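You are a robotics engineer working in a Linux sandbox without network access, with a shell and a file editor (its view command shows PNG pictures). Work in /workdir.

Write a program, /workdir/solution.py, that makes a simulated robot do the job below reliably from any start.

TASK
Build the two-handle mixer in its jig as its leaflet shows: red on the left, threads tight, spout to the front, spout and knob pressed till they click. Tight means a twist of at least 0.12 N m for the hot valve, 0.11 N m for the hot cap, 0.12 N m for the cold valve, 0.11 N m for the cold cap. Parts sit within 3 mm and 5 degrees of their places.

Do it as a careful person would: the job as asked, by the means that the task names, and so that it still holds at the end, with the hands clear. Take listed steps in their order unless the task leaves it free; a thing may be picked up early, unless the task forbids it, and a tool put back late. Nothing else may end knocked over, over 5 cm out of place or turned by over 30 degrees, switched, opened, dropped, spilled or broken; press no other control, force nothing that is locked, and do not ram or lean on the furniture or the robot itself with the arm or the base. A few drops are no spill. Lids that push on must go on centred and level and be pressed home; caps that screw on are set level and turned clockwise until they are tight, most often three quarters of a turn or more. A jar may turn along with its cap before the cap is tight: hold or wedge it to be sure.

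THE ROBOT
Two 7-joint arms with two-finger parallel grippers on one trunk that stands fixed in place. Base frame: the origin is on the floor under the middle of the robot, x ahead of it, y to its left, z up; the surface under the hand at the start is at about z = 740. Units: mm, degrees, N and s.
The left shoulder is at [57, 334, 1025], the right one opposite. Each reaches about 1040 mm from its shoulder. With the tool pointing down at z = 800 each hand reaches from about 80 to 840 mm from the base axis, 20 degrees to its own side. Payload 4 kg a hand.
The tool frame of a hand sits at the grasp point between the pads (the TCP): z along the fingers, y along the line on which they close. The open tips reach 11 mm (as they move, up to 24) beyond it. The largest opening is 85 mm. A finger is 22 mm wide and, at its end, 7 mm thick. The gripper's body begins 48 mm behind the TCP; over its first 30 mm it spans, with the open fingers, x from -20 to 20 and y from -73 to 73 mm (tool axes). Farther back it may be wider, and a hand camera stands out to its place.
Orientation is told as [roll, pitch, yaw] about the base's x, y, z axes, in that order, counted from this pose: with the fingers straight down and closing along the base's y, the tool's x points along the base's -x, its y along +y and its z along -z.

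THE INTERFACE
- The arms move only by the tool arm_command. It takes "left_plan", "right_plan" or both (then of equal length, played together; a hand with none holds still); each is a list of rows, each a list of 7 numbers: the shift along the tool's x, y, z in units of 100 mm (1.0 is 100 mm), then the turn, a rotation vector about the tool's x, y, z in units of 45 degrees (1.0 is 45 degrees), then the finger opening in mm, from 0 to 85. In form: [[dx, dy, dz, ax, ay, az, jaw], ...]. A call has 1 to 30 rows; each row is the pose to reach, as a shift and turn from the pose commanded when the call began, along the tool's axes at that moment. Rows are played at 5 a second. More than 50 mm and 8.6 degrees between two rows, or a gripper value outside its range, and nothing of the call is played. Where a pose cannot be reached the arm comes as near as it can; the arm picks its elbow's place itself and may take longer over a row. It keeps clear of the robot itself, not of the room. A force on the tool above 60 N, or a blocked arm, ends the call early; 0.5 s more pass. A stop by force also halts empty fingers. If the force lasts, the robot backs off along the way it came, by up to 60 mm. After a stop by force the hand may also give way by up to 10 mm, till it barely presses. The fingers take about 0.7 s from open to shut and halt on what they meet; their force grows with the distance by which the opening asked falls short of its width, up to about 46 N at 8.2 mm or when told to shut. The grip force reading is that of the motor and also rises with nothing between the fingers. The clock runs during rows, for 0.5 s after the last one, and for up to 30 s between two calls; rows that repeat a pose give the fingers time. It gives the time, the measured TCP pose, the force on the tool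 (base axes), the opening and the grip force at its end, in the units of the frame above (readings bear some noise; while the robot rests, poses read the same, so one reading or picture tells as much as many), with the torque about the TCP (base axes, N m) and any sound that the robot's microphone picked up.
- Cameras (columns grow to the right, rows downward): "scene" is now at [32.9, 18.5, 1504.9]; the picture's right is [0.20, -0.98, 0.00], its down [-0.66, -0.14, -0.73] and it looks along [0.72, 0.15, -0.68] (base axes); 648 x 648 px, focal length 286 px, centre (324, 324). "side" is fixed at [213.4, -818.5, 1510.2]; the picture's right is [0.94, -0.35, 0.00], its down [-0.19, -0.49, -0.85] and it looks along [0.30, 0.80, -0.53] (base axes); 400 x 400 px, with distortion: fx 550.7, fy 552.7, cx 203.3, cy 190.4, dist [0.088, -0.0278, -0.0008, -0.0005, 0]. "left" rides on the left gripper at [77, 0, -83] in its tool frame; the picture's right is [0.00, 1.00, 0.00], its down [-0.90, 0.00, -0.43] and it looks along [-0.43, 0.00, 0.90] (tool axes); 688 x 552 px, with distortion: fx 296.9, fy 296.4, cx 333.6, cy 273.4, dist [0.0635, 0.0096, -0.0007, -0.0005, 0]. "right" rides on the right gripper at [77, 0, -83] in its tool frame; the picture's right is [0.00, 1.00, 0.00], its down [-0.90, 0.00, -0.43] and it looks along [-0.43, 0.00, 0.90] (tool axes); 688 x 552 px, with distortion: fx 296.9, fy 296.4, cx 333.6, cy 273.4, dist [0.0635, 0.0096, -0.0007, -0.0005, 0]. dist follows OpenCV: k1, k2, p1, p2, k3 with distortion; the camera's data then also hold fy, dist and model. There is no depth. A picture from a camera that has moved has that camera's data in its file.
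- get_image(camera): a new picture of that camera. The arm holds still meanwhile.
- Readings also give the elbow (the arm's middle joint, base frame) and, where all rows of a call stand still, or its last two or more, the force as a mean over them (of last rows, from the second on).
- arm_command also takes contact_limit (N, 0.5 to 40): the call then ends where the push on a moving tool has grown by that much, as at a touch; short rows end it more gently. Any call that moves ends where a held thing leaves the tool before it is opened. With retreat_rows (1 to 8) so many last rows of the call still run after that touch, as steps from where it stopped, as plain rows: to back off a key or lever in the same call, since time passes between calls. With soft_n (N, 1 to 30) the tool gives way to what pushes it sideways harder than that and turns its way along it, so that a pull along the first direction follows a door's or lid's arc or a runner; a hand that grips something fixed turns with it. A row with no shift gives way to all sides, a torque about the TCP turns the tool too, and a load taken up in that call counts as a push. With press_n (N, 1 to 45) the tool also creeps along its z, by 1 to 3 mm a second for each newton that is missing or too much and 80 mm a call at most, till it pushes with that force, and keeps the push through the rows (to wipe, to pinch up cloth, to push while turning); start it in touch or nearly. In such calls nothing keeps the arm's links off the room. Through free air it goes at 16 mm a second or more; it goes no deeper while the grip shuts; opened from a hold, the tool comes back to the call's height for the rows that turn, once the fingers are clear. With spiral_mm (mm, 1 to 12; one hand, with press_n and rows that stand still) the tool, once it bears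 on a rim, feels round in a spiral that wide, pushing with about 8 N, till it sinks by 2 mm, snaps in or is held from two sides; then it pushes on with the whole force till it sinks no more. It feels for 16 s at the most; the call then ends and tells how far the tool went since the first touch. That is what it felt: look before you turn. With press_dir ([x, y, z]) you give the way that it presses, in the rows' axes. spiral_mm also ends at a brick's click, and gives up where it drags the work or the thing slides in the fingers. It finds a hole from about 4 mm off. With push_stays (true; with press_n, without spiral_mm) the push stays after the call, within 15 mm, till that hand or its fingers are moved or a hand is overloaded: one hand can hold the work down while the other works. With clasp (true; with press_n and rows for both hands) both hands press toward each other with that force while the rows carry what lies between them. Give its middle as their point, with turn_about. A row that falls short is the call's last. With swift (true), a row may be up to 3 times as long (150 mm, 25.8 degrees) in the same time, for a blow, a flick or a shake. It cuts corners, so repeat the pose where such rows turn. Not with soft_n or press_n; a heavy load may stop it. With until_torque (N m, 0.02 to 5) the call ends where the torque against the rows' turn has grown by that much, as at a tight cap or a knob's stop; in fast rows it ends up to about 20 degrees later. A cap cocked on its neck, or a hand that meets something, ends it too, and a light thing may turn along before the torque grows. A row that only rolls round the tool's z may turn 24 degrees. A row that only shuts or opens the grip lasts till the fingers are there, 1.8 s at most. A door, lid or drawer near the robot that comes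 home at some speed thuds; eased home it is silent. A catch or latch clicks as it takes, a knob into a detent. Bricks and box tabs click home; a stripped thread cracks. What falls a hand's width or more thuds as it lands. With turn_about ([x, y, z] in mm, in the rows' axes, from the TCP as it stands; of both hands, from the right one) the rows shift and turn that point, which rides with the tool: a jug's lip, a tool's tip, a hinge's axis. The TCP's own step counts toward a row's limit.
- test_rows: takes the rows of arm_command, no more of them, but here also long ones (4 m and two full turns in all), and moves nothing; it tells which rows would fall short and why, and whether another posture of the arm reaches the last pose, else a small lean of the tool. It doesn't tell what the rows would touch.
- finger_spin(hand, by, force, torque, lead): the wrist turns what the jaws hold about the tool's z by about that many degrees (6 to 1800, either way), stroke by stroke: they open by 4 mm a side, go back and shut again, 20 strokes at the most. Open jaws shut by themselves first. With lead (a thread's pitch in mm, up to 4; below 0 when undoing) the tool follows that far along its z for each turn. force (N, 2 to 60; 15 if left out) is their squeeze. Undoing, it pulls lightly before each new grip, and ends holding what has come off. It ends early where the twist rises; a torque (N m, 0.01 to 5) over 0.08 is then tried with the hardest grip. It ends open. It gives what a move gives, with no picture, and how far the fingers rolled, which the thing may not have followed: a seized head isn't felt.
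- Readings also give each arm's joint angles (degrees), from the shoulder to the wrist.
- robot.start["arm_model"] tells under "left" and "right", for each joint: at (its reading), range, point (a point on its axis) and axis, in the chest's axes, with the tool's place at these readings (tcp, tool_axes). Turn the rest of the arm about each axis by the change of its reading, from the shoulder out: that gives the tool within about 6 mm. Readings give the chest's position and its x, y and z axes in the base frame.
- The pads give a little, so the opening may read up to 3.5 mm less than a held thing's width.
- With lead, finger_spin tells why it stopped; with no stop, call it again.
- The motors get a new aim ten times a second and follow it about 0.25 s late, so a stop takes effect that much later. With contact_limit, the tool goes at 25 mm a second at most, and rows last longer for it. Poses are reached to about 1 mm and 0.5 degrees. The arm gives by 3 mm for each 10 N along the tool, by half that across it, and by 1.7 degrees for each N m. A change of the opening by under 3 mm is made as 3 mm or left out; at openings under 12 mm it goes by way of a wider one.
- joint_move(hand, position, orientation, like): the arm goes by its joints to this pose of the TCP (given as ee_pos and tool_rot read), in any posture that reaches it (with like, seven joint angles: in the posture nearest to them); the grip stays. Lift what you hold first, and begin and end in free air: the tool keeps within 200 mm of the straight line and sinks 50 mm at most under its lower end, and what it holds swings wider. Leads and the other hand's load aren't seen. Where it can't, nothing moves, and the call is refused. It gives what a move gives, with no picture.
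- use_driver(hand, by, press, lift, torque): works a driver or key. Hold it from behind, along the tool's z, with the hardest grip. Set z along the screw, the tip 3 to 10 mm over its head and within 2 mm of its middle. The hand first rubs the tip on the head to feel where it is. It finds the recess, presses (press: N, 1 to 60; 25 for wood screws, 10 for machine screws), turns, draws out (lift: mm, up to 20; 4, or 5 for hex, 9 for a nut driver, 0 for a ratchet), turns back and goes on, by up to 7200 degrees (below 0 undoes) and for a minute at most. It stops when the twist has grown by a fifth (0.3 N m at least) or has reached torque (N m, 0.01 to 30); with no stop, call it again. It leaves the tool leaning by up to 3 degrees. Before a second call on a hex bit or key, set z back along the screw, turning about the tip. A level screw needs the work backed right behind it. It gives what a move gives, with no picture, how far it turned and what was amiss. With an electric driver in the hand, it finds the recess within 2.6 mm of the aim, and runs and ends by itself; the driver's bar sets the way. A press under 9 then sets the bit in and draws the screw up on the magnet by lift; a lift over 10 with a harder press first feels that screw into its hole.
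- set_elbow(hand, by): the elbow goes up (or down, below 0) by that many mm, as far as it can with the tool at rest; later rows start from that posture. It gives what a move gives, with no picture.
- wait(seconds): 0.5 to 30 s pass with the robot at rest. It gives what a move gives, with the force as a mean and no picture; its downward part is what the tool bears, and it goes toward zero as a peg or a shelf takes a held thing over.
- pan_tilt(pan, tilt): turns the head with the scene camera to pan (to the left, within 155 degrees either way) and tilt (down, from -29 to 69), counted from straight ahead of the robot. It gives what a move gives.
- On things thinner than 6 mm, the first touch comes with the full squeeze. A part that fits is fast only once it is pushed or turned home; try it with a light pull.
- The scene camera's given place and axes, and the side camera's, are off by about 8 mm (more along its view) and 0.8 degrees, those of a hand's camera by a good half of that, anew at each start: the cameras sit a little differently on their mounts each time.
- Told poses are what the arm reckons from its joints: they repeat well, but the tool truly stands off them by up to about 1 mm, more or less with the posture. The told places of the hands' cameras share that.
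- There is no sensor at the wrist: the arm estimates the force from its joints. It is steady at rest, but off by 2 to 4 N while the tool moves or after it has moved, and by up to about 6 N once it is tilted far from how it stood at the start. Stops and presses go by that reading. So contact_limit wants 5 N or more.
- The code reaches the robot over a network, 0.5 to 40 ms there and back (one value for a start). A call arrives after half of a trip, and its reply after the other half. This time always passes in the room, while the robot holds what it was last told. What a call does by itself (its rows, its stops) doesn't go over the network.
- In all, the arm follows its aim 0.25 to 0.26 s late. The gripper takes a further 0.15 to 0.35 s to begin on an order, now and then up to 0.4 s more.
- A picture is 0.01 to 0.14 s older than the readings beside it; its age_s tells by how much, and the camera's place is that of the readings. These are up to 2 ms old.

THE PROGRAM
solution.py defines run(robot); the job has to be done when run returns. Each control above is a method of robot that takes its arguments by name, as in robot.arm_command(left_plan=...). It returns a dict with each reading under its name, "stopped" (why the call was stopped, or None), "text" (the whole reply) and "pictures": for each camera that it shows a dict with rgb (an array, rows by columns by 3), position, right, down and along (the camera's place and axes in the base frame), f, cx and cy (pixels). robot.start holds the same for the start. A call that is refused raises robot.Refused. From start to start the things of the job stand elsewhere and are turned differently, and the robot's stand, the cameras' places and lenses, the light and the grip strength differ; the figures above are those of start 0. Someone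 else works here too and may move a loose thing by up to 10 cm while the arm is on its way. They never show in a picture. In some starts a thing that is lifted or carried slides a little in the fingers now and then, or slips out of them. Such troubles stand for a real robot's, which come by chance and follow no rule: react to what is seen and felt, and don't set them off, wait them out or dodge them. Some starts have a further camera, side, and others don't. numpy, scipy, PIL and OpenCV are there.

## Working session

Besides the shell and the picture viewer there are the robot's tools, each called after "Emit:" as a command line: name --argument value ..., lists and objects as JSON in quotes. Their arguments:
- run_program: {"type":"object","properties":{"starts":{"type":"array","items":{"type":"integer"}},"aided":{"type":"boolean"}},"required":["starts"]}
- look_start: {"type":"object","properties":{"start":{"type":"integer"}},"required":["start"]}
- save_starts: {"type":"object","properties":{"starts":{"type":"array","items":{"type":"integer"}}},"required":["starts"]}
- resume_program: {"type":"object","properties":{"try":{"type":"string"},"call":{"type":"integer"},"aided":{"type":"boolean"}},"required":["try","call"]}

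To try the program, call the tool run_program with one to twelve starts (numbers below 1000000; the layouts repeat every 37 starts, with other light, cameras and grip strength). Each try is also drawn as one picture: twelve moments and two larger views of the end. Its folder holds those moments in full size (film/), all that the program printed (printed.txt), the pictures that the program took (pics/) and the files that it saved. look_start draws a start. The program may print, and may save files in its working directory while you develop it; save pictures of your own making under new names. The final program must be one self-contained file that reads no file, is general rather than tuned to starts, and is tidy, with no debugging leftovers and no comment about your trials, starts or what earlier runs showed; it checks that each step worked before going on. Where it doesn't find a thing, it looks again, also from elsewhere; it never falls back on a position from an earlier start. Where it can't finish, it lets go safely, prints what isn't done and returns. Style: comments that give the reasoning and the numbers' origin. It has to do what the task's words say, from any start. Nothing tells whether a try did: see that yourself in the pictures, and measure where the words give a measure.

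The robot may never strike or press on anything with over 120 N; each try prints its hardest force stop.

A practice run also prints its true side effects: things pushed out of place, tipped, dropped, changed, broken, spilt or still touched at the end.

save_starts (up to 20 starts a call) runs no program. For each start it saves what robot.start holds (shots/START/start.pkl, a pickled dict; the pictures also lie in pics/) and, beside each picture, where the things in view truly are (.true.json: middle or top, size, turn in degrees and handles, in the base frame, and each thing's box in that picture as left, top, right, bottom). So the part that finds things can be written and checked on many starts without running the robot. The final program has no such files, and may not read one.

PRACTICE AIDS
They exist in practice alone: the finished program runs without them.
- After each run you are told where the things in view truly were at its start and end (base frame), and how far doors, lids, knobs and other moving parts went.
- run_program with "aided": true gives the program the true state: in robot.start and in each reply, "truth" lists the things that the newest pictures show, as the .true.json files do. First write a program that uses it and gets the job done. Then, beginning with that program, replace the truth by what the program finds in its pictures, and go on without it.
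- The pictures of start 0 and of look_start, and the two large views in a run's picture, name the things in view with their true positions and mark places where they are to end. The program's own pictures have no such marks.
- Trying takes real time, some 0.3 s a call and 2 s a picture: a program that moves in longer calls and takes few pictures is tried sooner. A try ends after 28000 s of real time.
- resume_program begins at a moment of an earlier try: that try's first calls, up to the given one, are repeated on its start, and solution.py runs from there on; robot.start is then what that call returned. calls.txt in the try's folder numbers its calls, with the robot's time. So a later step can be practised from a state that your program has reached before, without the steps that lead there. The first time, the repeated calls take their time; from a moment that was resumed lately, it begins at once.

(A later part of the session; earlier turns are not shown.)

```bash
cd /workdir && cat src/a_base.py src/e_search.py
```

```text
import itertools
from contextlib import suppress
from functools import cache, cached_property
from typing import NamedTuple

import cv2
import numpy as np
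from scipy import ndimage
from scipy.optimize import least_squares
from scipy.spatial import cKDTree

# ------------------------------------------------------------------------------------------
# Geometry. Millimetres and degrees; a pose is a 4 x 4 matrix.
# ------------------------------------------------------------------------------------------
X, Y, Z = np.eye(3)


def unit(v):
    return v / (np.linalg.norm(v, axis=-1, keepdims=True) + 1e-12)


def shifted(x=0.0, y=0.0, z=0.0):
    pose = np.eye(4)
    pose[:3, 3] = x, y, z
    return pose


def turned(axis, degrees=1.0):
    """The turn by the rotation vector axis * degrees."""
    pose = np.eye(4)
    pose[:3, :3] = cv2.Rodrigues(np.radians(np.asarray(axis, float) * degrees))[0]
    return pose


def turned_about(point, axis, degrees=1.0):
    return shifted(*point) @ turned(axis, degrees) @ shifted(*-np.asarray(point))


def rotation_vector(pose):
    return np.degrees(cv2.Rodrigues(np.ascontiguousarray(pose[:3, :3]))[0].ravel())


def apply(pose, points):
    return np.asarray(points) @ pose[:3, :3].T + pose[:3, 3]


def angle(a, b):
    return np.degrees(np.arccos(min(max(a @ b / np.sqrt((a @ a) * (b @ b)), -1.0), 1.0)))


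def swing(a, b):
    """The shortest turn that takes direction a to direction b."""
    return turned(unit(np.cross(a, b)), angle(a, b))


def heading(v):
    return np.degrees(np.arctan2(v[1], v[0]))


def wrap(degrees, period=360.0):
    return (degrees + period / 2) % period - period / 2


def tilt(pose):
    return angle(pose[:3, 2], Z)


inv = np.linalg.inv

# ------------------------------------------------------------------------------------------
# Shapes. The sizes were measured in close pictures taken with a calibrated hand camera.
# ------------------------------------------------------------------------------------------
# PLAIN has no colour to go by; VAGUE has no edge sharp enough to fit either.
CHROME, BRASS, RED, BLUE, WHITE, WOOD, HOLE, LETTER, PLAIN, VAGUE = range(10)


def lathe(profile, material, place=np.eye(4), facets=36):
    """Rings of a turned solid. A profile point is (r, z) or (r, z, material from here on);
    r < 0 stands for a hexagon with that distance to its flats."""
    phi = np.arange(facets) * 360.0 / facets
    circle = np.stack([np.cos(np.radians(phi)), np.sin(np.radians(phi)), 0 * phi], 1)
    hexagon = circle / np.cos(np.radians(wrap(phi, 60)))[:, None]
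    rings, materials = [], []
    for r, z, *change in profile:
        material = change[0] if change else material
        rings.append(apply(place, (circle * r if r >= 0 else hexagon * -r) + z * Z))
        materials.append(material)
    return rings, materials


def block(depth, width, bottom, top, material, corner=0.0, place=np.eye(4), hollow=0.0):
    """Rings of a box, with its upright corners rounded; the middle of its top may be left out."""
    half = np.array([depth, width]) / 2
    corners = half * [[1, -1], [1, 1], [-1, 1], [-1, -1], [1, -1]]
    line = np.vstack([np.linspace(a, b, int(np.linalg.norm(b - a) / 4), endpoint=False)
                      for a, b in zip(corners, corners[1:])])
    if corner:
        core = np.clip(line, corner - half, half - corner)
        line = core + corner * unit(line - core)
    rings = [apply(place, np.c_[line * scale, np.full(len(line), z)])
             for scale, z in ((hollow, bottom), (1, bottom), (1, top), (hollow, top))]
    return rings, [material] * 4


class Shape:
    """A surface made of sheets of rings: its faces, its possible edges and its voxels."""

    VOXEL = 0.8

    def __init__(self, *sheets, opaque=True):
        faces, edges, self.grids, self.opaque = [], [], [], opaque
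        for rings, materials in sheets:
            grid, paint = [rings[0]], []
            for a, b, material in zip(rings, rings[1:], materials):
                steps = int(np.ceil(np.linalg.norm(b - a, axis=1).max() / 3))
                grid += list(np.linspace(a, b, steps + 1)[1:])
                paint += [material] * steps
            grid = np.array(grid)
            self.grids.append(grid)
            ahead = np.roll(grid, -1, 1)
            area = np.cross(ahead[:-1] - grid[1:], ahead[1:] - grid[:-1]) / 2
            normal = unit(area)
            paint = np.broadcast_to(np.array(paint)[:, None, None], normal.shape[:2] + (1,))
            middle = (grid[1:] + grid[:-1] + ahead[1:] + ahead[:-1]) / 4
            faces.append(np.dstack([middle, area, paint]).reshape(-1, 7))
            # Each edge with its ends, its two faces and their materials: round, then along.
            edges.append(np.dstack([grid[1:-1], ahead[1:-1], normal[:-1], normal[1:],
                                    paint[:-1], paint[1:]]).reshape(-1, 14))
            edges.append(np.dstack([grid[:-1], grid[1:], np.roll(normal, 1, 1), normal,
                                    paint, paint]).reshape(-1, 14))
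        faces, edges = np.vstack(faces), np.vstack(edges)
        self.points, self.paint = faces[:, :3], faces[:, 6].astype(int)
        self.normals, self.areas = unit(faces[:, 3:6]), np.linalg.norm(faces[:, 3:6], axis=1)
        edges = edges[(edges[:, 12:] != VAGUE).any(1)]
        self.edge_points = (edges[:, :3] + edges[:, 3:6]) / 2
        self.edge_steps = edges[:, 3:6] - edges[:, :3]
        self.edge_faces = edges[:, 6:12].reshape(-1, 2, 3)
        self.creased = ((self.edge_faces.prod(1).sum(1) < np.cos(np.radians(25)))
                        | (edges[:, 12] != edges[:, 13]) & (edges[:, 13] != LETTER))
        vertices = np.vstack([grid.reshape(-1, 3) for grid in self.grids])
        self.low, self.high = vertices.min(0), vertices.max(0)
        self.centre = (self.low + self.high) / 2
        self.radius = np.linalg.norm(vertices - self.centre, axis=1).max()
        # One vertex for each 2.5 mm cell is dense enough to test clearances.
        self.cloud = vertices[np.unique(np.round(vertices / 2.5), axis=0, return_index=True)[1]]
        self.sample = self.cloud[np.linspace(0, len(self.cloud) - 1, 48).astype(int)]

    @cached_property
    def voxels(self):
        solid = np.zeros(((self.high - self.low) / self.VOXEL).astype(int) + 4, bool)
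        for grid in self.grids:
            closed = np.concatenate([grid, grid[:, :1]], 1).astype(np.float32)
            dense = cv2.resize(closed, None, fx=8, fy=6).reshape(-1, 3)
            solid[tuple(((dense - self.low) / self.VOXEL + 1.5).astype(int).T)] = True
        return ndimage.binary_fill_holes(solid)

    def hides(self, points, eye):
        """Which of the points (in the shape's frame) this solid hides from the eye."""
        ray = unit(eye - points)
        with np.errstate(divide="ignore", invalid="ignore"):
            ends = np.stack([(self.low - points) / ray, (self.high - points) / ray])
        enter, leave = np.maximum(ends.min(0).max(1), 0.5), ends.max(0).min(1)
        hidden = (leave > enter) & self.opaque
        if hidden.any():
            steps = np.linspace(enter[hidden], leave[hidden], int(min(self.radius, 40)) + 10)
            cells = (points[hidden] + steps[..., None] * ray[hidden] - self.low) / self.VOXEL + 1.5
            hidden[hidden] = self.voxels[tuple(cells.astype(int).T)].any(1)
        return hidden

    def outline(self, eye):
        """Indices of the edges that show from the eye: creases and the silhouette."""
        facing = np.einsum("nij,nj->ni", self.edge_faces, eye - self.edge_points) > 0
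        drawn = np.flatnonzero((facing[:, 0] != facing[:, 1]) | (facing[:, 0] & self.creased))
        lifted = self.edge_points[drawn] + 1.2 * unit(self.edge_faces[drawn].sum(1))
        return drawn[~self.hides(lifted, eye)]


def valve_shape(colour):
    return Shape(lathe([(0, 0), (8, 0), (9, 1), (9, 12), (-11, 12), (-11, 21, colour), (-11, 32),
                        (6.5, 32), (6.5, 37.7), (3.8, 37.7, BRASS), (3.8, 57), (2.6, 57),
                        (2.6, 66.2), (1.8, 67), (0, 67)], BRASS))


def cap_shape(colour):
    return Shape(lathe([(0, 0), (3.3, 0, colour), (12, 0), (12, 13), (10.6, 15), (4, 15, LETTER),
                        (0, 15)], HOLE))


def handle_shape():
    hub = lathe([(4.3, 1.2), (5.5, 0), (11, 0), (11, 20), (5.5, 20), (4.3, 18.8), (4.3, 1.2)],
                CHROME)
    arm = [(0, 9), (3.5, 9)] + [(5.5 * np.sin(phi), 23.5 - 5.5 * np.cos(phi))
                                for phi in np.linspace(0.69, np.pi, 9)]
    return Shape(hub, *(lathe(arm, CHROME, shifted(z=10) @ turned(Z, spin) @ turned(Y, 90), 16)
                        for spin in (0, 90, 180, 270)))


def spout_shape():
    """Spigot, collar and riser on the z axis; a half circle towards x; the nozzle."""
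    rings, materials = lathe([(0, 0), (8, 0), (9, 1), (9, 26, CHROME), (16, 26), (16, 29),
                              (9, 37), (9, 113)], BRASS, facets=24)
    tube = rings[-1]
    rings += [apply(turned_about((45, 0, 113), Y, bend), tube) for bend in range(6, 181, 6)]
    nozzle, _ = lathe([(9, 118), (10.7, 118), (10.7, 133), (0, 133)], CHROME,
                      turned_about((45, 0, 113), Y, 180), 24)
    rings += nozzle
    return Shape((rings, materials + [CHROME] * (len(rings) - len(materials))))


def tube(x, y, outer, inner, bottom, top, material):
    return lathe([(inner, bottom), (outer, bottom), (outer, top), (inner, top), (inner, bottom)],
                 material, shifted(x, y))


TABLE_TOP = 740.0
# The work frame lies on the board's top, under the spout's hub; x points to the back.
BOARD_LOW, BOARD_HIGH = np.array([-120.0, -340.0]), np.array([200.0, 340.0])
BOARD_THICKNESS = 10.0
PORT_Y, PORT_TOP, PLATE_TOP, HUB_TOP = 51.0, 70.0, 56.0, 86.0
GUIDE_X, GUIDE_TOP = 34.0, 63.0
HOT_HOLDER, COLD_HOLDER = (-65.0, 140.0), (-65.0, -140.0)
ROD_STAND, SPOUT_STAND = (130.0, -150.0), (140.0, 140.0)


def fixture_shapes():
    """What is fixed to the board: the body in its jig, and the parts' wooden holders."""
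    def socket(x, y, outer, mouth, bore, top, material, sides):
        return lathe([(0, 38), (outer, 38, sides), (outer, top, material), (mouth, top, VAGUE),
                      (bore, top - mouth + bore), (bore, 40), (0, 40)], VAGUE, shifted(x, y))

    sheets = {
        "hot port": socket(0, PORT_Y, 14.5, 10.6, 9.5, PORT_TOP, BRASS, BRASS),
        "cold port": socket(0, -PORT_Y, 14.5, 10.6, 9.5, PORT_TOP, BRASS, BRASS),
        "hot holder": tube(*HOT_HOLDER, 17, 9.5, 0, 13, WOOD),
        "cold holder": tube(*COLD_HOLDER, 17, 9.5, 0, 13, WOOD),
        "rod stand": tube(*ROD_STAND, 10, 3, 0, 24, WOOD),
        "spout stand": tube(*SPOUT_STAND, 17, 9.5, 0, 24, WOOD),
        "hub": socket(0, 0, 16, 10.7, 9.5, HUB_TOP, CHROME, VAGUE),
        "guide": socket(GUIDE_X, 0, 8, 4, 3.3, GUIDE_TOP, CHROME, VAGUE),
        "jig": block(50, 170, 0, 36, WOOD),
        "plate": block(51, 159, 36, PLATE_TOP, VAGUE, corner=14),
        "hot peg": tube(25, 160, 3.5, 0.1, 0, 12, VAGUE),
        "cold peg": tube(25, -160, 3.5, 0.1, 0, 12, VAGUE),
    }
    return {name: Shape(sheet) for name, sheet in sheets.items()}


SHAPES = {
    "hot valve": valve_shape(RED),
    "cold valve": valve_shape(BLUE),
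    "shroud": Shape(lathe([(19.5, 0), (21.7, 0), (19, 32.3), (16, 38), (7, 38), (7, 36), (15, 36),
                           (17, 32), (19.5, 0)], CHROME)),
    "handle": handle_shape(),
    "hot cap": cap_shape(RED),
    "cold cap": cap_shape(BLUE),
    "rod": Shape(lathe([(0, 0), (2.5, 0), (2.5, 81), (5, 81), (5, 85), (2.5, 85), (2.5, 94),
                        (1.5, 95), (0, 95)], CHROME, facets=20)),
    "knob": Shape(lathe([(0, 10), (2.8, 10), (2.8, 0), (7.5, 0), (7.5, 15.5), (4, 20), (0, 20)],
                        WHITE, facets=24)),
    "ring": Shape(lathe([(16.8, 1), (17.8, 0), (21, 0), (21, 16), (17.8, 16), (16.8, 15),
                         (16.8, 1)], CHROME, facets=48)),
    "spout": spout_shape(),
}
FIXTURES = fixture_shapes()
BOARD = Shape(block(*BOARD_HIGH - BOARD_LOW, -BOARD_THICKNESS, 0, PLAIN, hollow=0.99,
                    place=shifted(*(BOARD_LOW + BOARD_HIGH) / 2)), opaque=False)
# The leaflet leans on the wall behind the board; it is taken wider than it is.
LEAFLET = np.array([(225 + 0.55 * z, y, z) for y in range(-300, 301, 10) for z in range(0, 270, 10)])


class Thing:
    """A shape at a pose. Its tag stays the same wherever it is put."""

    def __init__(self, kind, pose, shape=None, tag=None):
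        self.kind, self.pose, self.shape = kind, pose, shape or SHAPES[kind]
        self.tag = tag or object()

    def at(self, pose):
        return Thing(self.kind, pose, self.shape, self.tag)

    @property
    def centre(self):
        return apply(self.pose, self.shape.centre)

    @property
    def cloud(self):
        return apply(self.pose, self.shape.cloud)

    @property
    def sample(self):
        return apply(self.pose, self.shape.sample)


# ------------------------------------------------------------------------------------------
# The hand, in its tool frame, as measured in pictures taken by the other hand.
# ------------------------------------------------------------------------------------------
CAMERA_IN_TOOL = np.array([77.0, 0.0, -83.0])
PAD_HALF_WIDTH, PAD_LENGTH = 11.0, 37.0


def tip_reach(opening):
    """How far the tips stand beyond the TCP: the fingers swing on 57 mm links, which gives
    the stated 11 mm when open and 24 mm when nearly shut."""
    return np.sqrt(57.15 ** 2 - (opening / 2 - 5.4) ** 2) - 32.5


def hand_boxes(opening):
    """The hand as boxes [low, high] for y >= 0; the other half is their mirror image."""
    y, tip = opening / 2, tip_reach(opening)
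    return np.array([
        [(-11, y, tip - 38), (11, y + 7, tip)],                     # pad
        [(-9, y + 7, tip - 38), (9, y + 14.5, tip - 6)],            # finger behind the pad
        [(-14, y + 1, tip - 54), (14, y + 31, tip - 38)],           # knuckle
        [(-18, y * 0.7, -48), (18, min(y + 43, 76), tip - 54)],     # links
        [(-20, 0, -100), (20, min(y + 56, 76), -48)],               # palm
        [(-42, 0, -350), (42, 42, -98)],                            # wrist
        [(-56, 0, -120), (-30, 20, -83)],                           # plug
        [(30, 0, -128), (98, 14, -83)],                             # camera and its bracket
        [(30, 0, -168), (80, 47, -136)],                            # the arm's sensor head
    ], float)


def both_halves(boxes):
    mirrored = boxes.copy()
    mirrored[:, :, 1] = -boxes[:, ::-1, 1]
    return np.concatenate([boxes, mirrored])


# ------------------------------------------------------------------------------------------
# Finding the parts.
# ------------------------------------------------------------------------------------------
CELL = 20.0
# The turn about its axis after which a part looks the same; the round ones aren't listed.
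PERIOD = {"hot valve": 60, "cold valve": 60, "handle": 90, "spout": 360}
# How each part can lie on a level top, as turns from upright. Ring and handles are the
# same both ways up.
UPRIGHT, ON_SIDE, UPSIDE_DOWN = np.eye(4), turned(Y, 90), turned(Y, 180)
LIES = {
    "hot valve": [UPRIGHT, ON_SIDE],
    "cold valve": [UPRIGHT, ON_SIDE],
    "shroud": [UPRIGHT, turned(Y, 95), UPSIDE_DOWN],
    "handle": [UPRIGHT],
    "hot cap": [UPRIGHT, ON_SIDE, UPSIDE_DOWN],
    "cold cap": [UPRIGHT, ON_SIDE, UPSIDE_DOWN],
    "rod": [turned(Y, 88)],
    "knob": [UPRIGHT, ON_SIDE, UPSIDE_DOWN],
    "ring": [UPRIGHT, ON_SIDE],
    "spout": [turned(X, 93), turned(X, -93)],
}
# Where a part stands if it is in its holder; the spout's weight tips it by the holder's play.
STANDS = {"hot valve": (0, HOT_HOLDER), "cold valve": (0, COLD_HOLDER), "rod": (0, ROD_STAND),
          "spout": (3, SPOUT_STAND)}
LIKELY = 0.28  # a part's likeness is 0.35 to 0.8 at its true pose, and under 0.25 on clutter


def spins(kind, period):
    """Turns about z so close together that no point of the part moves by more than 6 mm."""
    count = int(period / min(20, np.degrees(6 / SHAPES[kind].radius))) + 1
    return np.array([turned(Z, period * k / count) for k in range(count)])


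@cache
def attitudes(kind, tip=(0, 0, 0)):
    """The part in all its lies and headings and then tipped by a rotation vector, with its
    centre over the origin and its lowest point at z = 0."""
    shape = SHAPES[kind]
    poses = np.array([turned(tip) @ spin @ lie @ shifted(*-shape.centre) for lie in LIES[kind]
                      for spin in spins(kind, PERIOD.get(kind, 0) if abs(lie[2, 2]) > 0.9 else 360)])
    poses[:, 2, 3] = -(poses[:, 2, :3] @ shape.cloud.T).min(1)
    return poses


def resting_poses(kind, x, y):
    """In the work frame: on the board, on the table, leaning on the board's edge, on the body."""
    inside = np.r_[(x, y) - BOARD_LOW, BOARD_HIGH - (x, y)]
    outward = np.array([-X, -Y, X, Y])[inside.argmin()]
    options = [(0, (0, 0, 0))] * bool(inside.min() > -CELL)
    options += [(-BOARD_THICKNESS, (0, 0, 0))] * bool(inside.min() < CELL)
    options += [(PLATE_TOP, (0, 0, 0))] * bool(abs(x) < 30 and abs(y) < 85)
    if abs(inside.min()) < SHAPES[kind].radius + CELL / 2:
        options += [(-BOARD_THICKNESS, tuple(tip * np.cross(Z, outward))) for tip in (12, 24, 36)]
    return np.concatenate([shifted(x, y, z) @ attitudes(kind, tip) for z, tip in options])


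def views_of(points, views, known, count):
    """The views that show most of the points, from near by and from different sides."""
    middle, costs = points.mean(0), {}
    for view in views:
        if view.shows(points).mean() > 0.5:
            lost = view.hidden(points, known).mean()
            if lost < 0.5:
                costs[view] = np.linalg.norm(view.camera[:3, 3] - middle) + 600 * lost
    rays, chosen = {view: view.camera[:3, 3] - middle for view in costs}, []
    while costs and len(chosen) < count:
        chosen.append(min(costs, key=lambda view: costs[view] + sum(
            150 * np.exp(-(angle(rays[view], rays[other]) / 20) ** 2) for other in chosen)))
        del costs[chosen[-1]]
    return chosen


def busy_cells(scene, views, known):
    """A grid over the table, in the work frame, and where all views show something unknown."""
    grid = np.moveaxis(np.mgrid[-400:181:CELL, -600:601:CELL, 5:6], 0, -1)[:, :, 0]
    points = apply(scene.work, grid.reshape(-1, 3))
    strange = np.full((len(views), len(points)), np.inf)
    for row, view in zip(strange, views):
        seen = (~view.hidden(points, known)
                & (np.linalg.norm(points - view.camera[:3, 3], axis=1) < 480))
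        row[seen] = view.strangeness(known + scene.placed(scene.board), points[seen])
    count = np.isfinite(strange).sum(0)
    most = np.sort(strange, 0)[count // 3, np.arange(len(points))]  # a third may be in shadow
    return grid, ((count > 1) & (most > 0.4)).reshape(grid.shape[:2])


def plausibility(thing, scene):
    """Parts neither float nor sink into the table, and more often stand upright than not."""
    cloud = thing.cloud
    floor = scene.floor(cloud, margin=-2)
    gap = (cloud[:, 2] - floor).min()
    if gap > 3:
        gap = min(gap, cKDTree(scene.obstacles(thing)).query(cloud)[0].min() - 1.5)
    return np.exp(-(gap / 6) ** 2) * (1.1 if tilt(thing.pose) < 50 else 1.0)


def candidates(kind, trials, views, scene):
    """The part fitted to the few places where it matches best, with its likeness there.
    A trial is a list of poses round one place and how far to slide them."""
    shape, known, rough = SHAPES[kind], scene.things(), []
    for poses, reach in trials:
        near = views_of(np.vstack([apply(pose, shape.sample[k::8]) for k, pose in enumerate(
            poses[np.linspace(0, len(poses) - 1, 8).astype(int)])]), views, known, 3)
        if len(near) > 1:
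            scores, poses = slide(shape, poses, near, reach)
            rough += [(scores[k], Thing(kind, poses[k]), near) for k in np.argsort(-scores)[:3]]
    tried, found = [], []
    for score, thing, near in sorted(rough, key=lambda entry: -entry[0]):
        close = [other for other in tried if np.linalg.norm(other.centre - thing.centre) < 15]
        if score > 0.1 and len(tried) < 12 and len(close) < 3:
            tried.append(thing)
            near = views_of(thing.sample, views, known, 4) or near
            thing = refine(thing, near, known, (3, 3, 2, 8, 8, 8))
            found.append((likeness(thing, near, known) * plausibility(thing, scene), thing))
    return found


def overlap(a, b):
    """The share of the smaller thing that lies in or right at the other."""
    small, large = sorted((a, b), key=lambda thing: len(thing.shape.cloud))
    return (cKDTree(large.cloud).query(small.cloud, distance_upper_bound=4)[0] < 4).mean()


def search(kinds, scene, views):
    """Add to the scene what the views show of these parts."""
    missing = list(kinds)

    def adopt(trials, enough):
        found = [pair for kind in trials for pair in candidates(kind, trials[kind], views, scene)]
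        for score, thing in sorted(found, key=lambda pair: -pair[0]):
            if (score > enough and thing.kind in missing
                    and all(overlap(thing, other) < 0.25 for other in scene.loose)):
                scene.loose.append(thing)
                missing.remove(thing.kind)

    adopt({kind: [(scene.work @ shifted(*place) @ turned(Z, start) @ spins(kind, 30)
                   @ turned(Y, droop), 2) for start in range(0, PERIOD.get(kind, 30), 30)]
           for kind, (droop, place) in STANDS.items() if kind in missing}, 0.75 * LIKELY)
    grid, busy = busy_cells(scene, views, scene.things())
    adopt({kind: [(scene.work @ resting_poses(kind, x, y), CELL / 2) for x, y, _ in grid[
        ndimage.maximum_filter(busy, 1 + 2 * int(SHAPES[kind].radius / 2 / CELL))]]
           for kind in missing}, LIKELY)


def settled(part):
    """A part that seems to lean by a few degrees, the error of its fit, stands flat: leaning on
    the board's edge or on a peg, it would lean by 12 or more."""
    axis = part.pose[:3, 2] * np.sign(part.pose[2, 2])
    if part.kind in ("rod", "spout") or angle(axis, Z) > 7:
        return part
    return part.at(turned_about(part.centre, rotation_vector(swing(axis, Z))) @ part.pose)


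def relocate(part, scene, views):
    """The part as close views show it, if it is still about where it was; else None."""
    x, y, _ = apply(inv(scene.work), part.centre)
    scene.loose.remove(part)
    trials = [(part.pose[None], 4), (scene.work @ resting_poses(part.kind, x, y), 6)]
    score, found = max(candidates(part.kind, trials, views, scene), key=lambda pair: pair[0],
                       default=(0, None))
    if score > 0.8 * LIKELY:
        scene.loose.append(settled(found))
        return scene.loose[-1]
    return None


def best_fit(thing, poses, views, others, **how):
    """The thing refined from whichever of the poses ends best."""
    fits = [refine(thing.at(pose), views, others, **how) for pose in poses]
    return max(fits, key=lambda fit: agreement(fit, views, others))
```

```bash
cd /workdir && cat lg.sh sh.sh t28.py t29.py; ls runs; ls runs/022_start3; cat src/b_vision.py | head -5
```

```text
#!/bin/bash
# lg.sh run first last: the calls of a try (first may be a pattern; then last is a count of lines)
if [[ $2 =~ ^[0-9]+$ ]]; then awk -v a=$2 -v b=$3 '/^[0-9]/{n=$1} n>=a && n<=b' runs/$1/log.txt; else grep -m1 -B${4:-0} -A$3 "$2" runs/$1/log.txt; fi | grep -v "get_image\|^##" | sed "s/ q\[.*\] e\[[^]]*\]//; s/ w[0-9]* / /; s/ t[0-9.]* / /; s/arm_c/c/; s/{'contact_limit': 8.0}/feel/; s/{'until_torque': 0.35}/tq/; s/{'press_n': \([0-9]*\)}/P\1/; s/(\(left\|right\) hand)//; s/the force on the tool changed.*/touch/; s/the torque grew.*/torque/; s/stopped in //; s/; the commanded.*//; s/  */ /g" | cut -c1-170
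#!/bin/bash
# compact view of the prints of a try
grep '^#' runs/$1/log.txt | grep -v "scores\|before\|stroke [0-9]*  " | sed 's/stopped in row \([0-9]*\).*the torque.*am[a-z]*/STOP\1/; s/ \[[0-9. -]*\]$//; s/  */ /g' | cut -c3-130
import sys,pickle
f=open(f'runs/{sys.argv[1]}/tape.pkl','rb'); T=[]
while True:
    try: T.append(pickle.load(f))
    except EOFError: break
for n in map(int,sys.argv[2:]):
    print(n,T[n][0],{k:(v if not k.endswith('plan') else [[round(x,3) for x in r] for r in (v[0],v[-1])]) for k,v in T[n][1].items()}); print(T[n][2]['text'])
import sys,pickle
f=open(f'runs/{sys.argv[1]}/tape.pkl','rb'); n=0
a,b=int(sys.argv[2]),int(sys.argv[3])
while n<=b:
    try: name,kw,r=pickle.load(f)
    except EOFError: break
    if n>=a and r.get('pictures') and 'truth' in r:
        print(n,kw.get('camera'),[(t['name'][:9],t.get('centre',t.get('top')),t.get('yaw'),t.get('tilt')) for t in r['truth'] if any(k in t['name'] for k in sys.argv[4:])])
    n+=1
003_start0
004_start0
005_start0
005_start2
006_start0
007_start0
008_start0
009_start0
010_start0
011_start0
012_start0
013_start0
014_start1
014_start11
014_start12
014_start16
014_start18
014_start19
014_start2
014_start3
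014_start6
014_start8
015_start0
016_start0
017_start0
018_start1
018_start11
018_start13
018_start25
018_start26
018_start3
018_start32
018_start5
018_start6
018_start7
019_start0
020_start0
020_start1
020_start11
020_start13
020_start20
020_start25
020_start26
020_start3
020_start32
020_start5
020_start6
020_start7
021_start11
021_start14
021_start20
021_start25
021_start3
021_start32
021_start5
021_start6
021_start9
022_start13
022_start14
022_start20
022_start25
022_start3
022_start32
022_start5
022_start6
022_start9
calls.txt
film
film.png
log.txt
pics
printed.txt
solution.py
tape.pkl


# ------------------------------------------------------------------------------------------
# Vision. Chrome mirrors whatever is near, so things are known by their edges: a shape is laid
# over several pictures at once, and colour only tells the painted parts from each other.
```

```bash
cd /workdir && for r in runs/02*; do f=$r/log.txt; [ -f $f ] || continue; echo "== $r"; awk '/^# plan knob/{p=1} /^# plan ring/{p=0} p && /^#/' $f | grep -E "press|measure knob|knob:|lower|spiral" | cut -c1-120 | head -14; done 2>/dev/null | head -220
```

```text
== runs/020_start0
#   spiral -2.9 [ 0.2 -0.5 -2.9]
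# measure knob 0.8 0.63 tilt 0.2 yaw -0.1 [650.4 150.4]
#   press 15 [-2.   1.7 13.9] [687.3 149.8 920.3] 
#   press 25 [-1.5  0.8 24.4] [688.6 149.  918.8] heard: snap
== runs/020_start1
# measure knob 2.4 0.78 tilt 0.2 yaw 0.1 [649.4  -0.3]
#   press 15 [-1.5  0.1 14.6] [682.3   0.7 919.9] 
#   press 25 [-2.   0.  23.8] [683.4   0.5 918.8] 
#   press 33 [-3.3  1.3 33. ] [684.6   0.  918.5] 
#   press 40 [-4.7  1.2  4.9] [685.8  -0.8 920.9] 
#   press 45 [-9.1  4.6 38.8] [689.5  -2.5 918.4] heard: snap
== runs/020_start11
== runs/020_start13
# measure knob 3.2 0.6 tilt 0.2 yaw -0.0 [701.3  49.2]
#   press 15 [-1.6  1.9 13.7] [732.   51.1 918.8] 
#   press 25 [-1.   2.3 24.1] [734.3  50.4 918.1] 
#   press 33 [-0.7  2.3 32.8] [736.1  49.6 917. ] heard: snap
== runs/020_start20
== runs/020_start25
== runs/020_start26
# measure knob 2.1 0.79 tilt 0.1 yaw 0.2 [599.9   1.4]
#   press 15 [ 0.5 -0.3 13.5] [635.8   1.1 918.6] heard: snap
== runs/020_start3
== runs/020_start32
== runs/020_start5
== runs/020_start6
== runs/020_start7
# measure knob 0.2 0.77 tilt 0.0 yaw -0.1 [702.8 150.1]
#   press 15 [ 0.1 -1.3 13.8] [736.  150.1 920.9] 
#   press 25 [ 0.8 -1.7 25. ] [737.7 149.9 919.6] heard: snap
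== runs/021_start11
#   lower -1.5
# measure knob 1.1 0.94 off [ 0.2 -3.9] yaw 0.3 [601.7  48.9]
#   press 15 [-0.1 -1.7 15.3] [-1.2  0.6 -1.7] True
# measure knob 0.7 0.81 off [-0.   0.1] yaw 0.2 [599.9  49.4]
== runs/021_start14
#   lower -4.4
# measure knob -0.5 0.83 off [-1.1 -3.5] yaw -0.2 [699.8  -0.7]
#   press 15 [-0.8 -1.1 14.8] [ 0.2 -0.  -1.1] False
#   press 25 [-0.4 -1.4 25.1] [ 0.3  0.4 -1.3] False
#   press 33 [-0.9 -1.4 33. ] [ 0.4  0.4 -1.5] False
#   press 45 [ 1.5 -0.4  3. ] [ 1.5  1.  -0.3] False
#   press 45 [-0.6 -0.5  2.5] [ 3.9  1.3 -0.2] False
# measure knob 1.6 0.85 off [ 3.6 -2.1] yaw 0.4 [699.    0.2]
# measure knob 1.5 0.8 off [-0.2 -0.7] yaw 0.1 [699.2   0.1]
# knob: the knob didn't click
#   press 15 [-0.5 -0.7 14.2] [ 0.2  0.5 -1.4] False
#   press 25 [-0.8 -0.1 24.4] [ 0.5  0.2 -1.8] False
#   press 33 [-1.  -0.2 33. ] [ 1.   0.1 -1.8] False
#   press 45 [ 0.4 -0.3  3. ] [ 1.4  1.3 -0.4] False
== runs/021_start20
#   lower -0.6
# measure knob 1.6 0.58 off [ 0.1 -0.6] yaw 0.2 [699.4   1.9]
#   press 15 [-1.1  2.2 15. ] [ 0.7 -0.8 -0.7] False
#   press 25 [-1.2  2.8 24.6] [ 0.6 -0.1 -1.9] False
#   press 33 [-1.1  2.4 32.6] [-0.1 -0.9 -2. ] False
#   press 45 [-1.6  3.   3.5] [ 1.7 -0.9 -0.1] False
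#   press 45 [-0.4  1.5  3.4] [ 2.8  0.1 -0.3] False
# measure knob 1.2 0.83 off [4.  0.7] yaw 0.3 [700.2   0.9]
# measure knob 2.1 0.84 off [-0.6 -0.2] yaw -0.2 [700.5   0.4]
# knob: the knob didn't click
#   press 15 [-0.9  1.8 14.9] [ 0.4 -0.3 -1.1] False
#   press 25 [-0.9  1.  24.7] [ 0.4 -0.9 -2. ] False
#   press 33 [-0.5  1.4 32.9] [ 0.4 -0.4 -2. ] False
#   press 45 [1.  2.6 0.8] [ 1.6 -0.2 -0.4] False
== runs/021_start25
== runs/021_start3
#   lower 6.3
#   spiral 6.2 [1.4 0.5 6.2]
#   lower 6.0
#   spiral 6.1 [1.1 0.3 6.1]
# knob: the knob won't go in
#   lower 0.0
#   lower 5.7
#   spiral 5.8 [2.3 0.4 5.8]
#   lower 5.7
#   spiral 5.6 [2.4 1.2 5.6]
# knob: the knob won't go in
#   lower 0.4
#   lower 6.5
#   spiral 6.2 [2.2 1.6 6.2]
== runs/021_start32
#   lower 2.8
# measure knob 0.0 0.08 off [-2.6 -2.6] yaw 0.2 [700.4  -1. ]
# measure knob 2.0 0.14 off [-0.1  0.5] yaw -0.3 [700.6  -0.3]
# knob: the knob isn't on its seat
# knob: the hands can't get at the knob
# knob: the hands can't get at the knob
# knob: the hands can't get at the knob
# knob: the hands can't get at the knob
# knob: the hands can't get at the knob
# knob: the hands can't get at the knob
# knob: the hands can't get at the knob
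== runs/021_start5
#   lower 1.3
#   lower 8.5
#   spiral 8.5 [1.6 2.6 8.5]
#   lower 2.6
# measure knob 1.3 0.87 off [ 3.7 -0.6] yaw 0.2 [698.7  49.5]
#   press 15 [-1.7 -0.8 14.5] [-0.1 -0.1 -0.6] False
#   press 25 [-3.1 -1.1 24.4] [-0.  -0.4 -1.6] False
#   press 33 [-3.9 -0.5 32.9] [ 0.7 -0.6 -1.8] False
#   press 45 [-1.4 -0.7  5.4] [ 1.2 -0.8 -0.1] False
#   press 45 [-2.5 -1.6  5.8] [ 2.2 -0.9  0.4] False
# measure knob 1.8 0.89 off [ 3.6 -1.1] yaw 0.7 [700.4  50.4]
# measure knob 3.3 0.82 off [ 0.  -0.4] yaw -0.2 [700.5  50.7]
# knob: the knob didn't click
#   press 15 [-1.4 -1.  15.1] [ 0.7 -0.5 -0.4] False
== runs/021_start6
#   lower -0.9
# measure knob 0.1 0.8 off [ 0.  -0.2] yaw -0.0 [601.  -51.1]
#   press 15 [ 1.   0.2 14.9] [ 1.4 -0.5 -1.6] True
# measure knob -0.6 0.63 off [ 0.4 -0.2] yaw -0.1 [600.9 -50.7]
== runs/021_start9
#   lower -3.5
# measure knob 1.1 0.85 off [0.  0.2] yaw 0.1 [649.8   0.3]
#   press 15 [-1.4  1.4 14.2] [ 0.4  0.1 -1.2] False
#   press 25 [-1.5  0.2 24.9] [ 0.5 -0.4 -1.6] False
#   press 33 [-2.2  1.1 33.8] [-0.1  0.3 -1.7] False
#   press 45 [-0.3 -0.8  3.1] [ 1.4 -1.   0.2] False
#   press 45 [-0.5 -0.5  3.2] [ 3.5 -2.  -0.2] False
# measure knob 1.9 0.79 off [3.7 0.2] yaw 0.2 [649.1  -0.2]
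# measure knob 2.1 0.81 off [-0.1 -0.2] yaw -0.3 [649.3  -0.2]
# knob: the knob didn't click
#   press 15 [-1.5  1.1 14.2] [ 0.4 -0.5 -1. ] False
#   press 25 [-1.4  0.7 25.2] [-0.1 -1.1 -1.4] False
#   press 33 [-2.   0.2 34.1] [ 0.4  0.4 -1.6] False
#   press 45 [-2.4  0.4  4.1] [ 2.3 -0.2  0.7] False
== runs/022_start13
#   lower 1.1
# measure knob 0.1 0.67 off [ 0.2 -0.3] yaw -0.1 [699.3  49.6]
#   press 15 [-0.6  0.1 14.4] [-0.7 -1.6 -1.5] False
#   press 25 [ 0.2 -1.  25.2] [ 0.4 -0.8 -2.2] False
#   press 33 [ 0.8 -0.9 33.1] [ 1.3 -0.1 -2.3] False
#   press 45 [-0.3  1.2  3.6] [ 1.7 -1.8  0.2] False
#   press 45 [-0.5  1.1  3.3] [ 3.4 -3.6  0.6] False
# measure knob 1.5 0.82 off [ 2.8 -3.2] yaw 0.5 [699.3  49.4]
# knob: the knob didn't click
#   press 15 [-0.9 -0.3 14.1] [ 1.1 -0.8 -1.6] False
#   press 25 [-0.7 -1.1 24.8] [ 0.4 -1.1 -2. ] False
#   press 33 [ 0.1 -1.9 32.3] [ 0.4 -0.5 -2.1] False
#   press 45 [-1.3 -0.4  4.6] [ 1.4 -1.9  0.1] False
#   press 45 [-1.5  1.   3.8] [ 3.3 -3.2  0.3] False
== runs/022_start14
#   lower -0.3
# measure knob 0.1 0.85 off [-0.  -0.4] yaw -0.1 [699.4  -0.5]
#   press 15 [ 0.  -0.2 14.7] [ 0.4  1.3 -1.5] False
#   press 25 [ 0.4  0.1 24.7] [ 0.9  0.4 -1.7] False
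#   press 33 [ 0.  -0.4  3. ] [ 1.3  0.7 -1. ] True
# measure knob 0.6 0.82 off [-0.3 -1. ] yaw 0.1 [699.3   0.1]
== runs/022_start20
#   lower -0.5
# measure knob 1.7 0.61 off [ 0.1 -0.4] yaw 0.2 [699.2   1.7]
#   press 15 [-1.   0.5 14.2] [ 1.1 -0.5 -0.9] False
#   press 25 [-1.4  1.1 24.3] [ 0.6 -1.4 -2.1] False
#   press 33 [0.  3.2 0.3] [ 1.5 -0.7  0. ] False
#   press 45 [ 0.8 -2.   1.2] [ 3.5 -4.3  0.5] False
#   press 45 [-1.5  0.6  1. ] [ 4.3 -5.1  1. ] False
# measure knob 2.0 0.68 off [ 1.2 -3.2] yaw 0.8 [700.1   0.5]
# knob: the knob didn't click
#   press 15 [ 2.4 -1.3 13.5] [ 1.3  0.3 -0.7] False
#   press 25 [ 2.3 -0.1 24.7] [ 0.5  0.9 -1.9] False
#   press 33 [ 0.7 -0.6  2.4] [1.8 0.9 0.2] False
#   press 45 [-0.1 -1.1  4.2] [4.2 1.  0.6] False
#   press 45 [ 1.3 -0.6 -2.7] [ 5.   0.8 -7.1] False
== runs/022_start25
#   lower -0.8
#   lower -0.7
# measure knob 0.5 0.9 off [0.1 0. ] yaw 0.1 [699.7  97.7]
#   press 15 [ 1.6 -0.8 13.5] [ 0.5 -0.8 -4. ] False
#   press 25 [ 1.2  0.5 24.3] [ 1.1 -0.6 -4.2] False
#   press 33 [ 3.1  0.6 33. ] [ 0.6  0.6 -4.2] False
#   press 45 [1.4 0.1 4.2] [ 2.2 -0.5 -2.6] False
#   press 45 [ 0.1 -0.4 -0.6] [ 4.8  0.4 -5.1] False
# measure knob 2.0 0.72 off [-3.   2.3] yaw 0.4 [699.5  99.8]
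# knob: the knob didn't click
#   press 15 [ 1.3 -0.4 15.2] [ 0.  -1.3 -1.2] False
#   press 25 [ 0.4 -0.5 24.9] [ 1.2 -0.2 -2.1] False
#   press 33 [ 2.1  0.3 32.3] [ 0.6 -0.2 -2.2] False
#   press 45 [ 0.5 -1.4  4.8] [ 0.8 -0.1 -1. ] True
== runs/022_start3
#   lower 7.1
#   spiral 0.2 [3.9 2.7 0.2]
# measure knob 1.9 0.67 off [2.8 2.8] yaw -0.0 [649.8  50.8]
#   press 15 [ 2.6 -0.6 14.2] [-0.2 -0.9 -1. ] False
#   press 25 [ 2.9 -1.3 24.5] [-0.3 -1.2 -1.9] False
#   press 33 [ 1.6 -1.7 33.3] [-0.2  0.2 -2.3] False
#   press 45 [0.7 0.2 5.4] [ 1.6 -0.5  0.2] False
#   press 45 [ 0.8 -0.3  4.5] [ 2.6 -3.   0.5] False
# measure knob 1.6 0.77 off [ 3.8 -0.4] yaw 0.0 [650.7  50.7]
# knob: the knob didn't click
#   press 15 [ 2.5 -0.9 14.8] [ 0.8 -0.2 -1.5] False
#   press 25 [ 3.7 -0.5 24.9] [ 0.  -0.9 -2.1] False
#   press 33 [ 4.4 -0.9 32.6] [ 0.3 -1.  -2.3] False
#   press 45 [ 1.  -0.9  6.4] [ 1.2 -2.3  0.1] False
== runs/022_start32
#   lower -1.1
# measure knob 0.6 0.89 off [-0.2 -0.1] yaw 0.1 [700.7  -1.1]
#   press 15 [ 0.5  1.3 15.7] [ 0.6 -0.  -1.2] False
#   press 25 [ 1.3 -0.3 24. ] [ 0.3  1.7 -1.5] False
#   press 33 [-0.4  0.8 32.2] [ 0.7  0.5 -1.8] False
#   press 45 [-1.3 -0.9  4.9] [2.2 1.6 0.6] False
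#   press 45 [-1.1 -1.4  4. ] [ 3.6  3.3 -0.1] True
# measure knob 0.1 0.76 off [-0.4 -0.5] yaw 0.3 [700.7  -0.4]
== runs/022_start5
#   lower -0.6
#   lower -0.7
# measure knob 1.2 0.93 off [ 0.  -0.1] yaw 0.2 [700.2  50.1]
#   press 15 [-0.1 -1.9 14.9] [ 0.4 -0.9 -1. ] False
#   press 25 [-0.1 -2.2 24.1] [-0.2 -0.1 -1.5] False
#   press 33 [ 0.6 -2.7 32.2] [ 1.3 -0.8 -2. ] False
#   press 45 [-0.8 -1.7  7.4] [ 1.1 -1.9  0.4] False
#   press 45 [-1.   0.   3.9] [ 3.6 -3.7  0.6] False
# measure knob 2.5 0.79 off [ 2.9 -3.2] yaw -0.6 [700.3  50.6]
# knob: the knob didn't click
#   press 15 [-0.3 -2.3 13.2] [-0.3 -1.3 -1.2] False
#   press 25 [ 8.2 -4.5 10.6] [  0.8   1.  -35.5] False
#   press 33 [ 8.4 -4.3 32.3] [  1.1   0.2 -35.7] False
#   press 45 [ 2.3 -1.6  3.6] [  3.3  -0.5 -34.7] False
```

```bash
cd /workdir && ./lg.sh 022_start13 "press 15" 14 6; ./lg.sh 022_start32 "press 15" 12 3; for r in runs/00* runs/01*; do f=$r/log.txt; [ -f $f ] || continue;  n=$(grep -c "press [0-9]" $f); [ $n -gt 0 ] && { echo "== $r"; grep -E "^#.*press [0-9]" $f | cut -c1-100 | head -8; }; done
```

```text
# measure knob 0.1 0.67 off [ 0.2 -0.3] yaw -0.1 [699.3 49.6]
516 L c15 [739.4,49.4,949.4] [11.4,10.8,-157.2] F[0.9,0.7,-1.3] T-0.1 g0.0 
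517 L c1 [740.0,49.8,933.4] [11.5,11.0,-157.3] F[0.6,0.3,-1.4] T-0.01 g0.0 
518 L c2 feel [740.2,49.9,921.7] [11.6,11.4,-156.8] F[0.0,0.3,-0.2] T0.09 g0.0 
519 L c8 P15 [739.2,48.4,920.1] [12.1,12.0,-156.9] F[-0.6,0.1,14.4] T-0.06 g0.0 
# press 15 [-0.6 0.1 14.4] [-0.7 -1.6 -1.5] False
520 L c8 P25 [740.1,49.4,919.3] [12.7,12.4,-156.9] F[0.2,-1.0,25.2] T0.08 g0.0 
# press 25 [ 0.2 -1. 25.2] [ 0.4 -0.8 -2.2] False
521 L c8 P33 [740.7,50.2,919.1] [13.3,12.8,-156.8] F[0.8,-0.9,33.1] T0.02 g0.0 
# press 33 [ 0.8 -0.9 33.1] [ 1.3 -0.1 -2.3] False
522 L c8 P45 [740.8,48.8,921.5] [14.3,13.3,-156.7] F[-0.3,1.2,3.6] T-0.01 g0.0 ['row 8 : the arm was blocked (hand on something outside)
# press 45 [-0.3 1.2 3.6] [ 1.7 -1.8 0.2] False
523 L c8 P45 [741.4,47.7,921.4] [17.0,15.2,-156.3] F[-0.5,1.1,3.3] T-0.06 g0.0 ['row 8 : the arm was blocked (hand on something outside)
# press 45 [-0.5 1.1 3.3] [ 3.4 -3.6 0.6] False
524 L c3 [741.4,48.5,952.5] [16.7,15.2,-156.3] F[-0.4,0.5,-1.3] T-0.07 g0.0 
525 L c13 [719.5,54.9,943.7] [-10.8,10.5,110.9] F[0.3,-0.1,-0.8] T0.09 g85.3 
527 L c17 [719.3,54.5,944.0] [15.1,-0.2,-112.9] F[0.0,0.1,-0.7] T-0.02 g85.3 
# measure knob 1.5 0.82 off [ 2.8 -3.2] yaw 0.5 [699.3 49.4]
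525 R c1 [739.3,-2.5,933.3] [-14.6,14.1,159.6] F[0.3,-0.1,1.3] T0.07 g0.0 
526 R c2 feel [738.9,-1.4,922.6] [-14.6,14.1,159.7] F[0.2,-1.2,4.2] T0.13 g0.0 
527 R c8 P15 [739.3,-1.6,921.3] [-15.2,14.5,159.5] F[0.5,1.3,15.7] T0.01 g0.0 
# press 15 [ 0.5 1.3 15.7] [ 0.6 -0. -1.2] False
528 R c8 P25 [738.6,-0.1,920.8] [-16.0,15.1,159.4] F[1.3,-0.3,24.0] T0.12 g0.0 
# press 25 [ 1.3 -0.3 24. ] [ 0.3 1.7 -1.5] False
529 R c8 P33 [738.8,-1.4,920.4] [-16.6,15.6,159.3] F[-0.4,0.8,32.2] T0.05 g0.0 
# press 33 [-0.4 0.8 32.2] [ 0.7 0.5 -1.8] False
530 R c8 P45 [739.9,-0.7,922.6] [-17.8,16.1,159.0] F[-1.3,-0.9,4.9] T0.12 g0.0 ['row 8 : the arm was blocked (hand on something outside)
# press 45 [-1.3 -0.9 4.9] [2.2 1.6 0.6] False
531 R c8 P45 [740.3,0.3,921.3] [-20.5,18.1,158.4] F[-1.1,-1.4,4.0] T0.06 g0.0 ['heard: snap','row 8 : the arm was blocked (hand on something outside)
# press 45 [-1.1 -1.4 4. ] [ 3.6 3.3 -0.1] True
532 R c3 [740.0,0.7,954.2] [-20.4,18.1,158.4] F[1.2,-0.8,-1.1] T0.15 g0.0 
533 R c9 [728.8,-23.8,938.2] [-16.6,-18.8,119.0] F[-0.1,1.0,0.3] T0.0 g85.2 
535 R c14 [721.2,-7.4,942.0] [-0.1,14.8,-153.6] F[0.2,1.1,0.2] T-0.02 g85.2 
```

```bash
cd /workdir && cat runs/022_start13/printed.txt | tail -40 | cut -c1-400; grep -n "blocked" runs/022_start13/log.txt | head -3 | cut -c1-400
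```

```text
The mixer is built. | cpu 146s 330MB
626:522 t915.0 w1708 L arm_c8 {'press_n': 45} [740.8,48.8,921.5] [14.3,13.3,-156.7] F[-0.3,1.2,3.6] T-0.01 g0.0 q[32,52,27,53,-27,59,-30] e[346,156,1279] ['stopped in row 8 (left hand): the arm was blocked (hand on something outside); the commanded pose is now the m']
628:523 t917.6 w1717 L arm_c8 {'press_n': 45} [741.4,47.7,921.4] [17.0,15.2,-156.3] F[-0.5,1.1,3.3] T-0.06 g0.0 q[32,50,25,59,-27,53,-28] e[338,160,1292] ['stopped in row 8 (left hand): the arm was blocked (hand on something outside); the commanded pose is now the m']
648:537 t942.5 w1761 L arm_c8 {'press_n': 45} [742.7,45.1,921.0] [14.6,13.1,-156.6] F[-1.3,-0.4,4.6] T-0.1 g0.0 q[32,53,26,52,-26,60,-31] e[349,157,1277] ['stopped in row 8 (left hand): the arm was blocked (hand on something outside); the commanded pose is now the m']
```

```bash
cd /workdir && for s in 9 13 25 20 3 5; do echo "== $s"; awk '/^# plan knob/{p=1} /^# plan ring/{p=0} p && /^#/' runs/022_start$s/log.txt | grep -E "press|measure knob|stand" | sed 's/  */ /g; s/# //' | awk '/press/{gsub(/[][]/," "); printf "%s:%s/%s%s ", $2,$5,$8,($9=="True"?" CLICK":""); next} {print "\n" substr($0,1,50)}' | tr -s '\n' | head -30; done
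```

```text
== 9

measure knob 1.5 0.92 off [-0. 0.] yaw 0.2 [650.3 
15:14.5/-1.3 25:25.4/-1.8 33:33.2/-2.1 45:44.7/-2.4 45:44.9/-2.7 
measure knob 1.7 0.82 off [0. 0.3] yaw -0.3 [649.3
15:14.8/-1.3 25:25.5/-1.7 33:33.3/-2.3 45:5.4/0. 45:42.3/-2.2 
measure knob 1.5 0.86 off [ 3.8 -0.1] yaw -0.1 [64
15:15.5/-1.5 25:25.4/-2.1 33:33./-2.6 45:5.2/-0.1 45:43.8/-2.3 
measure knob 1.4 0.81 off [-3.6 1.7] yaw 0.2 [649.
15:15.3/-1.1 25:25.5/-1.6 33:33.4/-1.8 45:45./-2.5 45:5./0.3 
measure knob 1.6 0.77 off [-3.4 1.5] yaw -0.0 [649
15:14.9/-0.8 25:24.6/-1.8 33:33.2/-2. 45:3.5/-0.9 CLICK 
measure knob 0.2 0.8 off [-3.1 1.9] yaw 0.4 [649.8
stand up left 4.0 2.4 lean 12
measure knob 0.8 0.82 off [0.1 0.1] yaw -0.0 [650.
== 13

measure knob 0.1 0.67 off [ 0.2 -0.3] yaw -0.1 [69
15:14.4/-1.5 25:25.2/-2.2 33:33.1/-2.3 45:3.6/0.2 45:3.3/0.6 
measure knob 1.5 0.82 off [ 2.8 -3.2] yaw 0.5 [699
15:14.1/-1.6 25:24.8/-2. 33:32.3/-2.1 45:4.6/0.1 45:3.8/0.3 
measure knob 0.8 0.7 off [-2.6 2.3] yaw -0.1 [699.
15:14.2/-1.2 25:25./-1.6 33:32.4/-1.9 45:3.1/0.5 45:2.6/-0.1 CLICK 
measure knob 0.6 0.83 off [ 0.3 -0.1] yaw 0.0 [699
== 25

measure knob 0.5 0.9 off [0.1 0. ] yaw 0.1 [699.7 
15:13.5/-4. 25:24.3/-4.2 33:33./-4.2 45:4.2/-2.6 45:-0.6/-5.1 
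measure knob 2.0 0.72 off [-3. 2.3] yaw 0.4 [699.5
15:15.2/-1.2 25:24.9/-2.1 33:32.3/-2.2 45:4.8/-1. CLICK 
measure knob 0.7 0.77 off [0.3 0.5] yaw -0.1 [698.
== 20

measure knob 1.7 0.61 off [ 0.1 -0.4] yaw 0.2 [699
15:14.2/-0.9 25:24.3/-2.1 33:0.3/0. 45:1.2/0.5 45:1./1. 
measure knob 2.0 0.68 off [ 1.2 -3.2] yaw 0.8 [700
15:13.5/-0.7 25:24.7/-1.9 33:2.4/0.2 45:4.2/0.6 45:-2.7/-7.1 
measure knob 1.3 0.76 off [-0.1 -0.5] yaw 0.3 [699
15:14.7/-0.4 25:24.6/-1.6 33:3.7/0.2 45:2.6/0.7 45:1.6/0.2 CLICK 
measure knob 0.7 0.81 off [-0.3 0.4] yaw 0.3 [700.
== 3

measure knob 1.9 0.67 off [2.8 2.8] yaw -0.0 [649.
15:14.2/-1. 25:24.5/-1.9 33:33.3/-2.3 45:5.4/0.2 45:4.5/0.5 
measure knob 1.6 0.77 off [ 3.8 -0.4] yaw 0.0 [650
15:14.8/-1.5 25:24.9/-2.1 33:32.6/-2.3 45:6.4/0.1 45:0.3/-5.7 
measure knob 1.1 0.85 off [0.2 0.1] yaw 0.3 [650.6
15:14.6/-1. 25:23.9/-1.5 33:32.4/-2.2 45:4.8/-0. 45:5.9/0.2 
measure knob 1.4 0.91 off [ 2. -3.1] yaw -0.1 [650
15:15./-1.2 25:24.9/-1.5 33:33.3/-1.9 45:6.7/0.1 45:5.9/0.2 
measure knob 1.8 0.84 off [-0.3 0.6] yaw -0.0 [650
15:14.3/-1.3 25:25.2/-2.1 33:33./-2.3 45:5.2/-0. 45:6.9/0.2 
measure knob 1.5 0.77 off [ 0.1 -3.7] yaw -0.1 [65
15:14.9/-1.3 25:24.9/-1.8 33:32.5/-2.3 45:4.4/0.3 45:5./0.5 
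measure knob 1.1 0.85 off [ 0.9 -0.4] yaw 0.4 [650
15:15.1/-1.2 25:24.2/-2.1 33:32.7/-2.1 45:7.2/-0.2 45:6.3/0.2 
measure knob 1.7 0.87 off [ 2.6 -2.1] yaw 0.5 [650
15:14.3/-1.1 25:24.5/-2. 33:32.1/-2.4 45:6.9/0. 45:1.9/-4.2 
measure knob 1.8 0.77 off [-2.1 3.4] yaw -0.1 [650
== 5

measure knob 1.2 0.93 off [ 0. -0.1] yaw 0.2 [700.
15:14.9/-1. 25:24.1/-1.5 33:32.2/-2. 45:7.4/0.4 45:3.9/0.6 
measure knob 2.5 0.79 off [ 2.9 -3.2] yaw -0.6 [70
15:13.2/-1.2 25:10.6/-35.5 33:32.3/-35.7 45:3.6/-34.7 45:4.1/-33.8 
measure knob 1.7 0.71 off [-4.2 0. ] yaw 0.5 [700.
15:14.4/-1. 25:24.3/-1.7 33:32.8/-2.1 45:3.5/0.2 45:4.6/0.7 
measure knob 2.0 0.84 off [-3. -2.4] yaw -0.1 [700
15:14.3/-1.1 25:24.3/-1.6 33:31.9/-2. 45:4./0.2 45:3.5/0.8 
measure knob 1.7 0.87 off [0.1 0.3] yaw 0.3 [700. 
15:14.8/-1. 25:24.5/-1.5 33:33.1/-2. 45:5.4/0.1 45:2.3/0.8 
measure knob 0.4 0.87 off [ 2.9 -1.8] yaw -0.0 [69
15:15.6/-1.1 25:23.8/-1.4 33:32.4/-1.6 45:6.7/0.4 45:4.8/0.6 
measure knob 0.7 0.8 off [-3.1 2.2] yaw 0.8 [699.9
15:14.5/-0.7 25:25./-1.7 33:32.6/-2. 45:5./0.4 45:4.8/1. 
measure knob 2.4 0.87 off [-0.1 1.2] yaw 0.1 [700.
```

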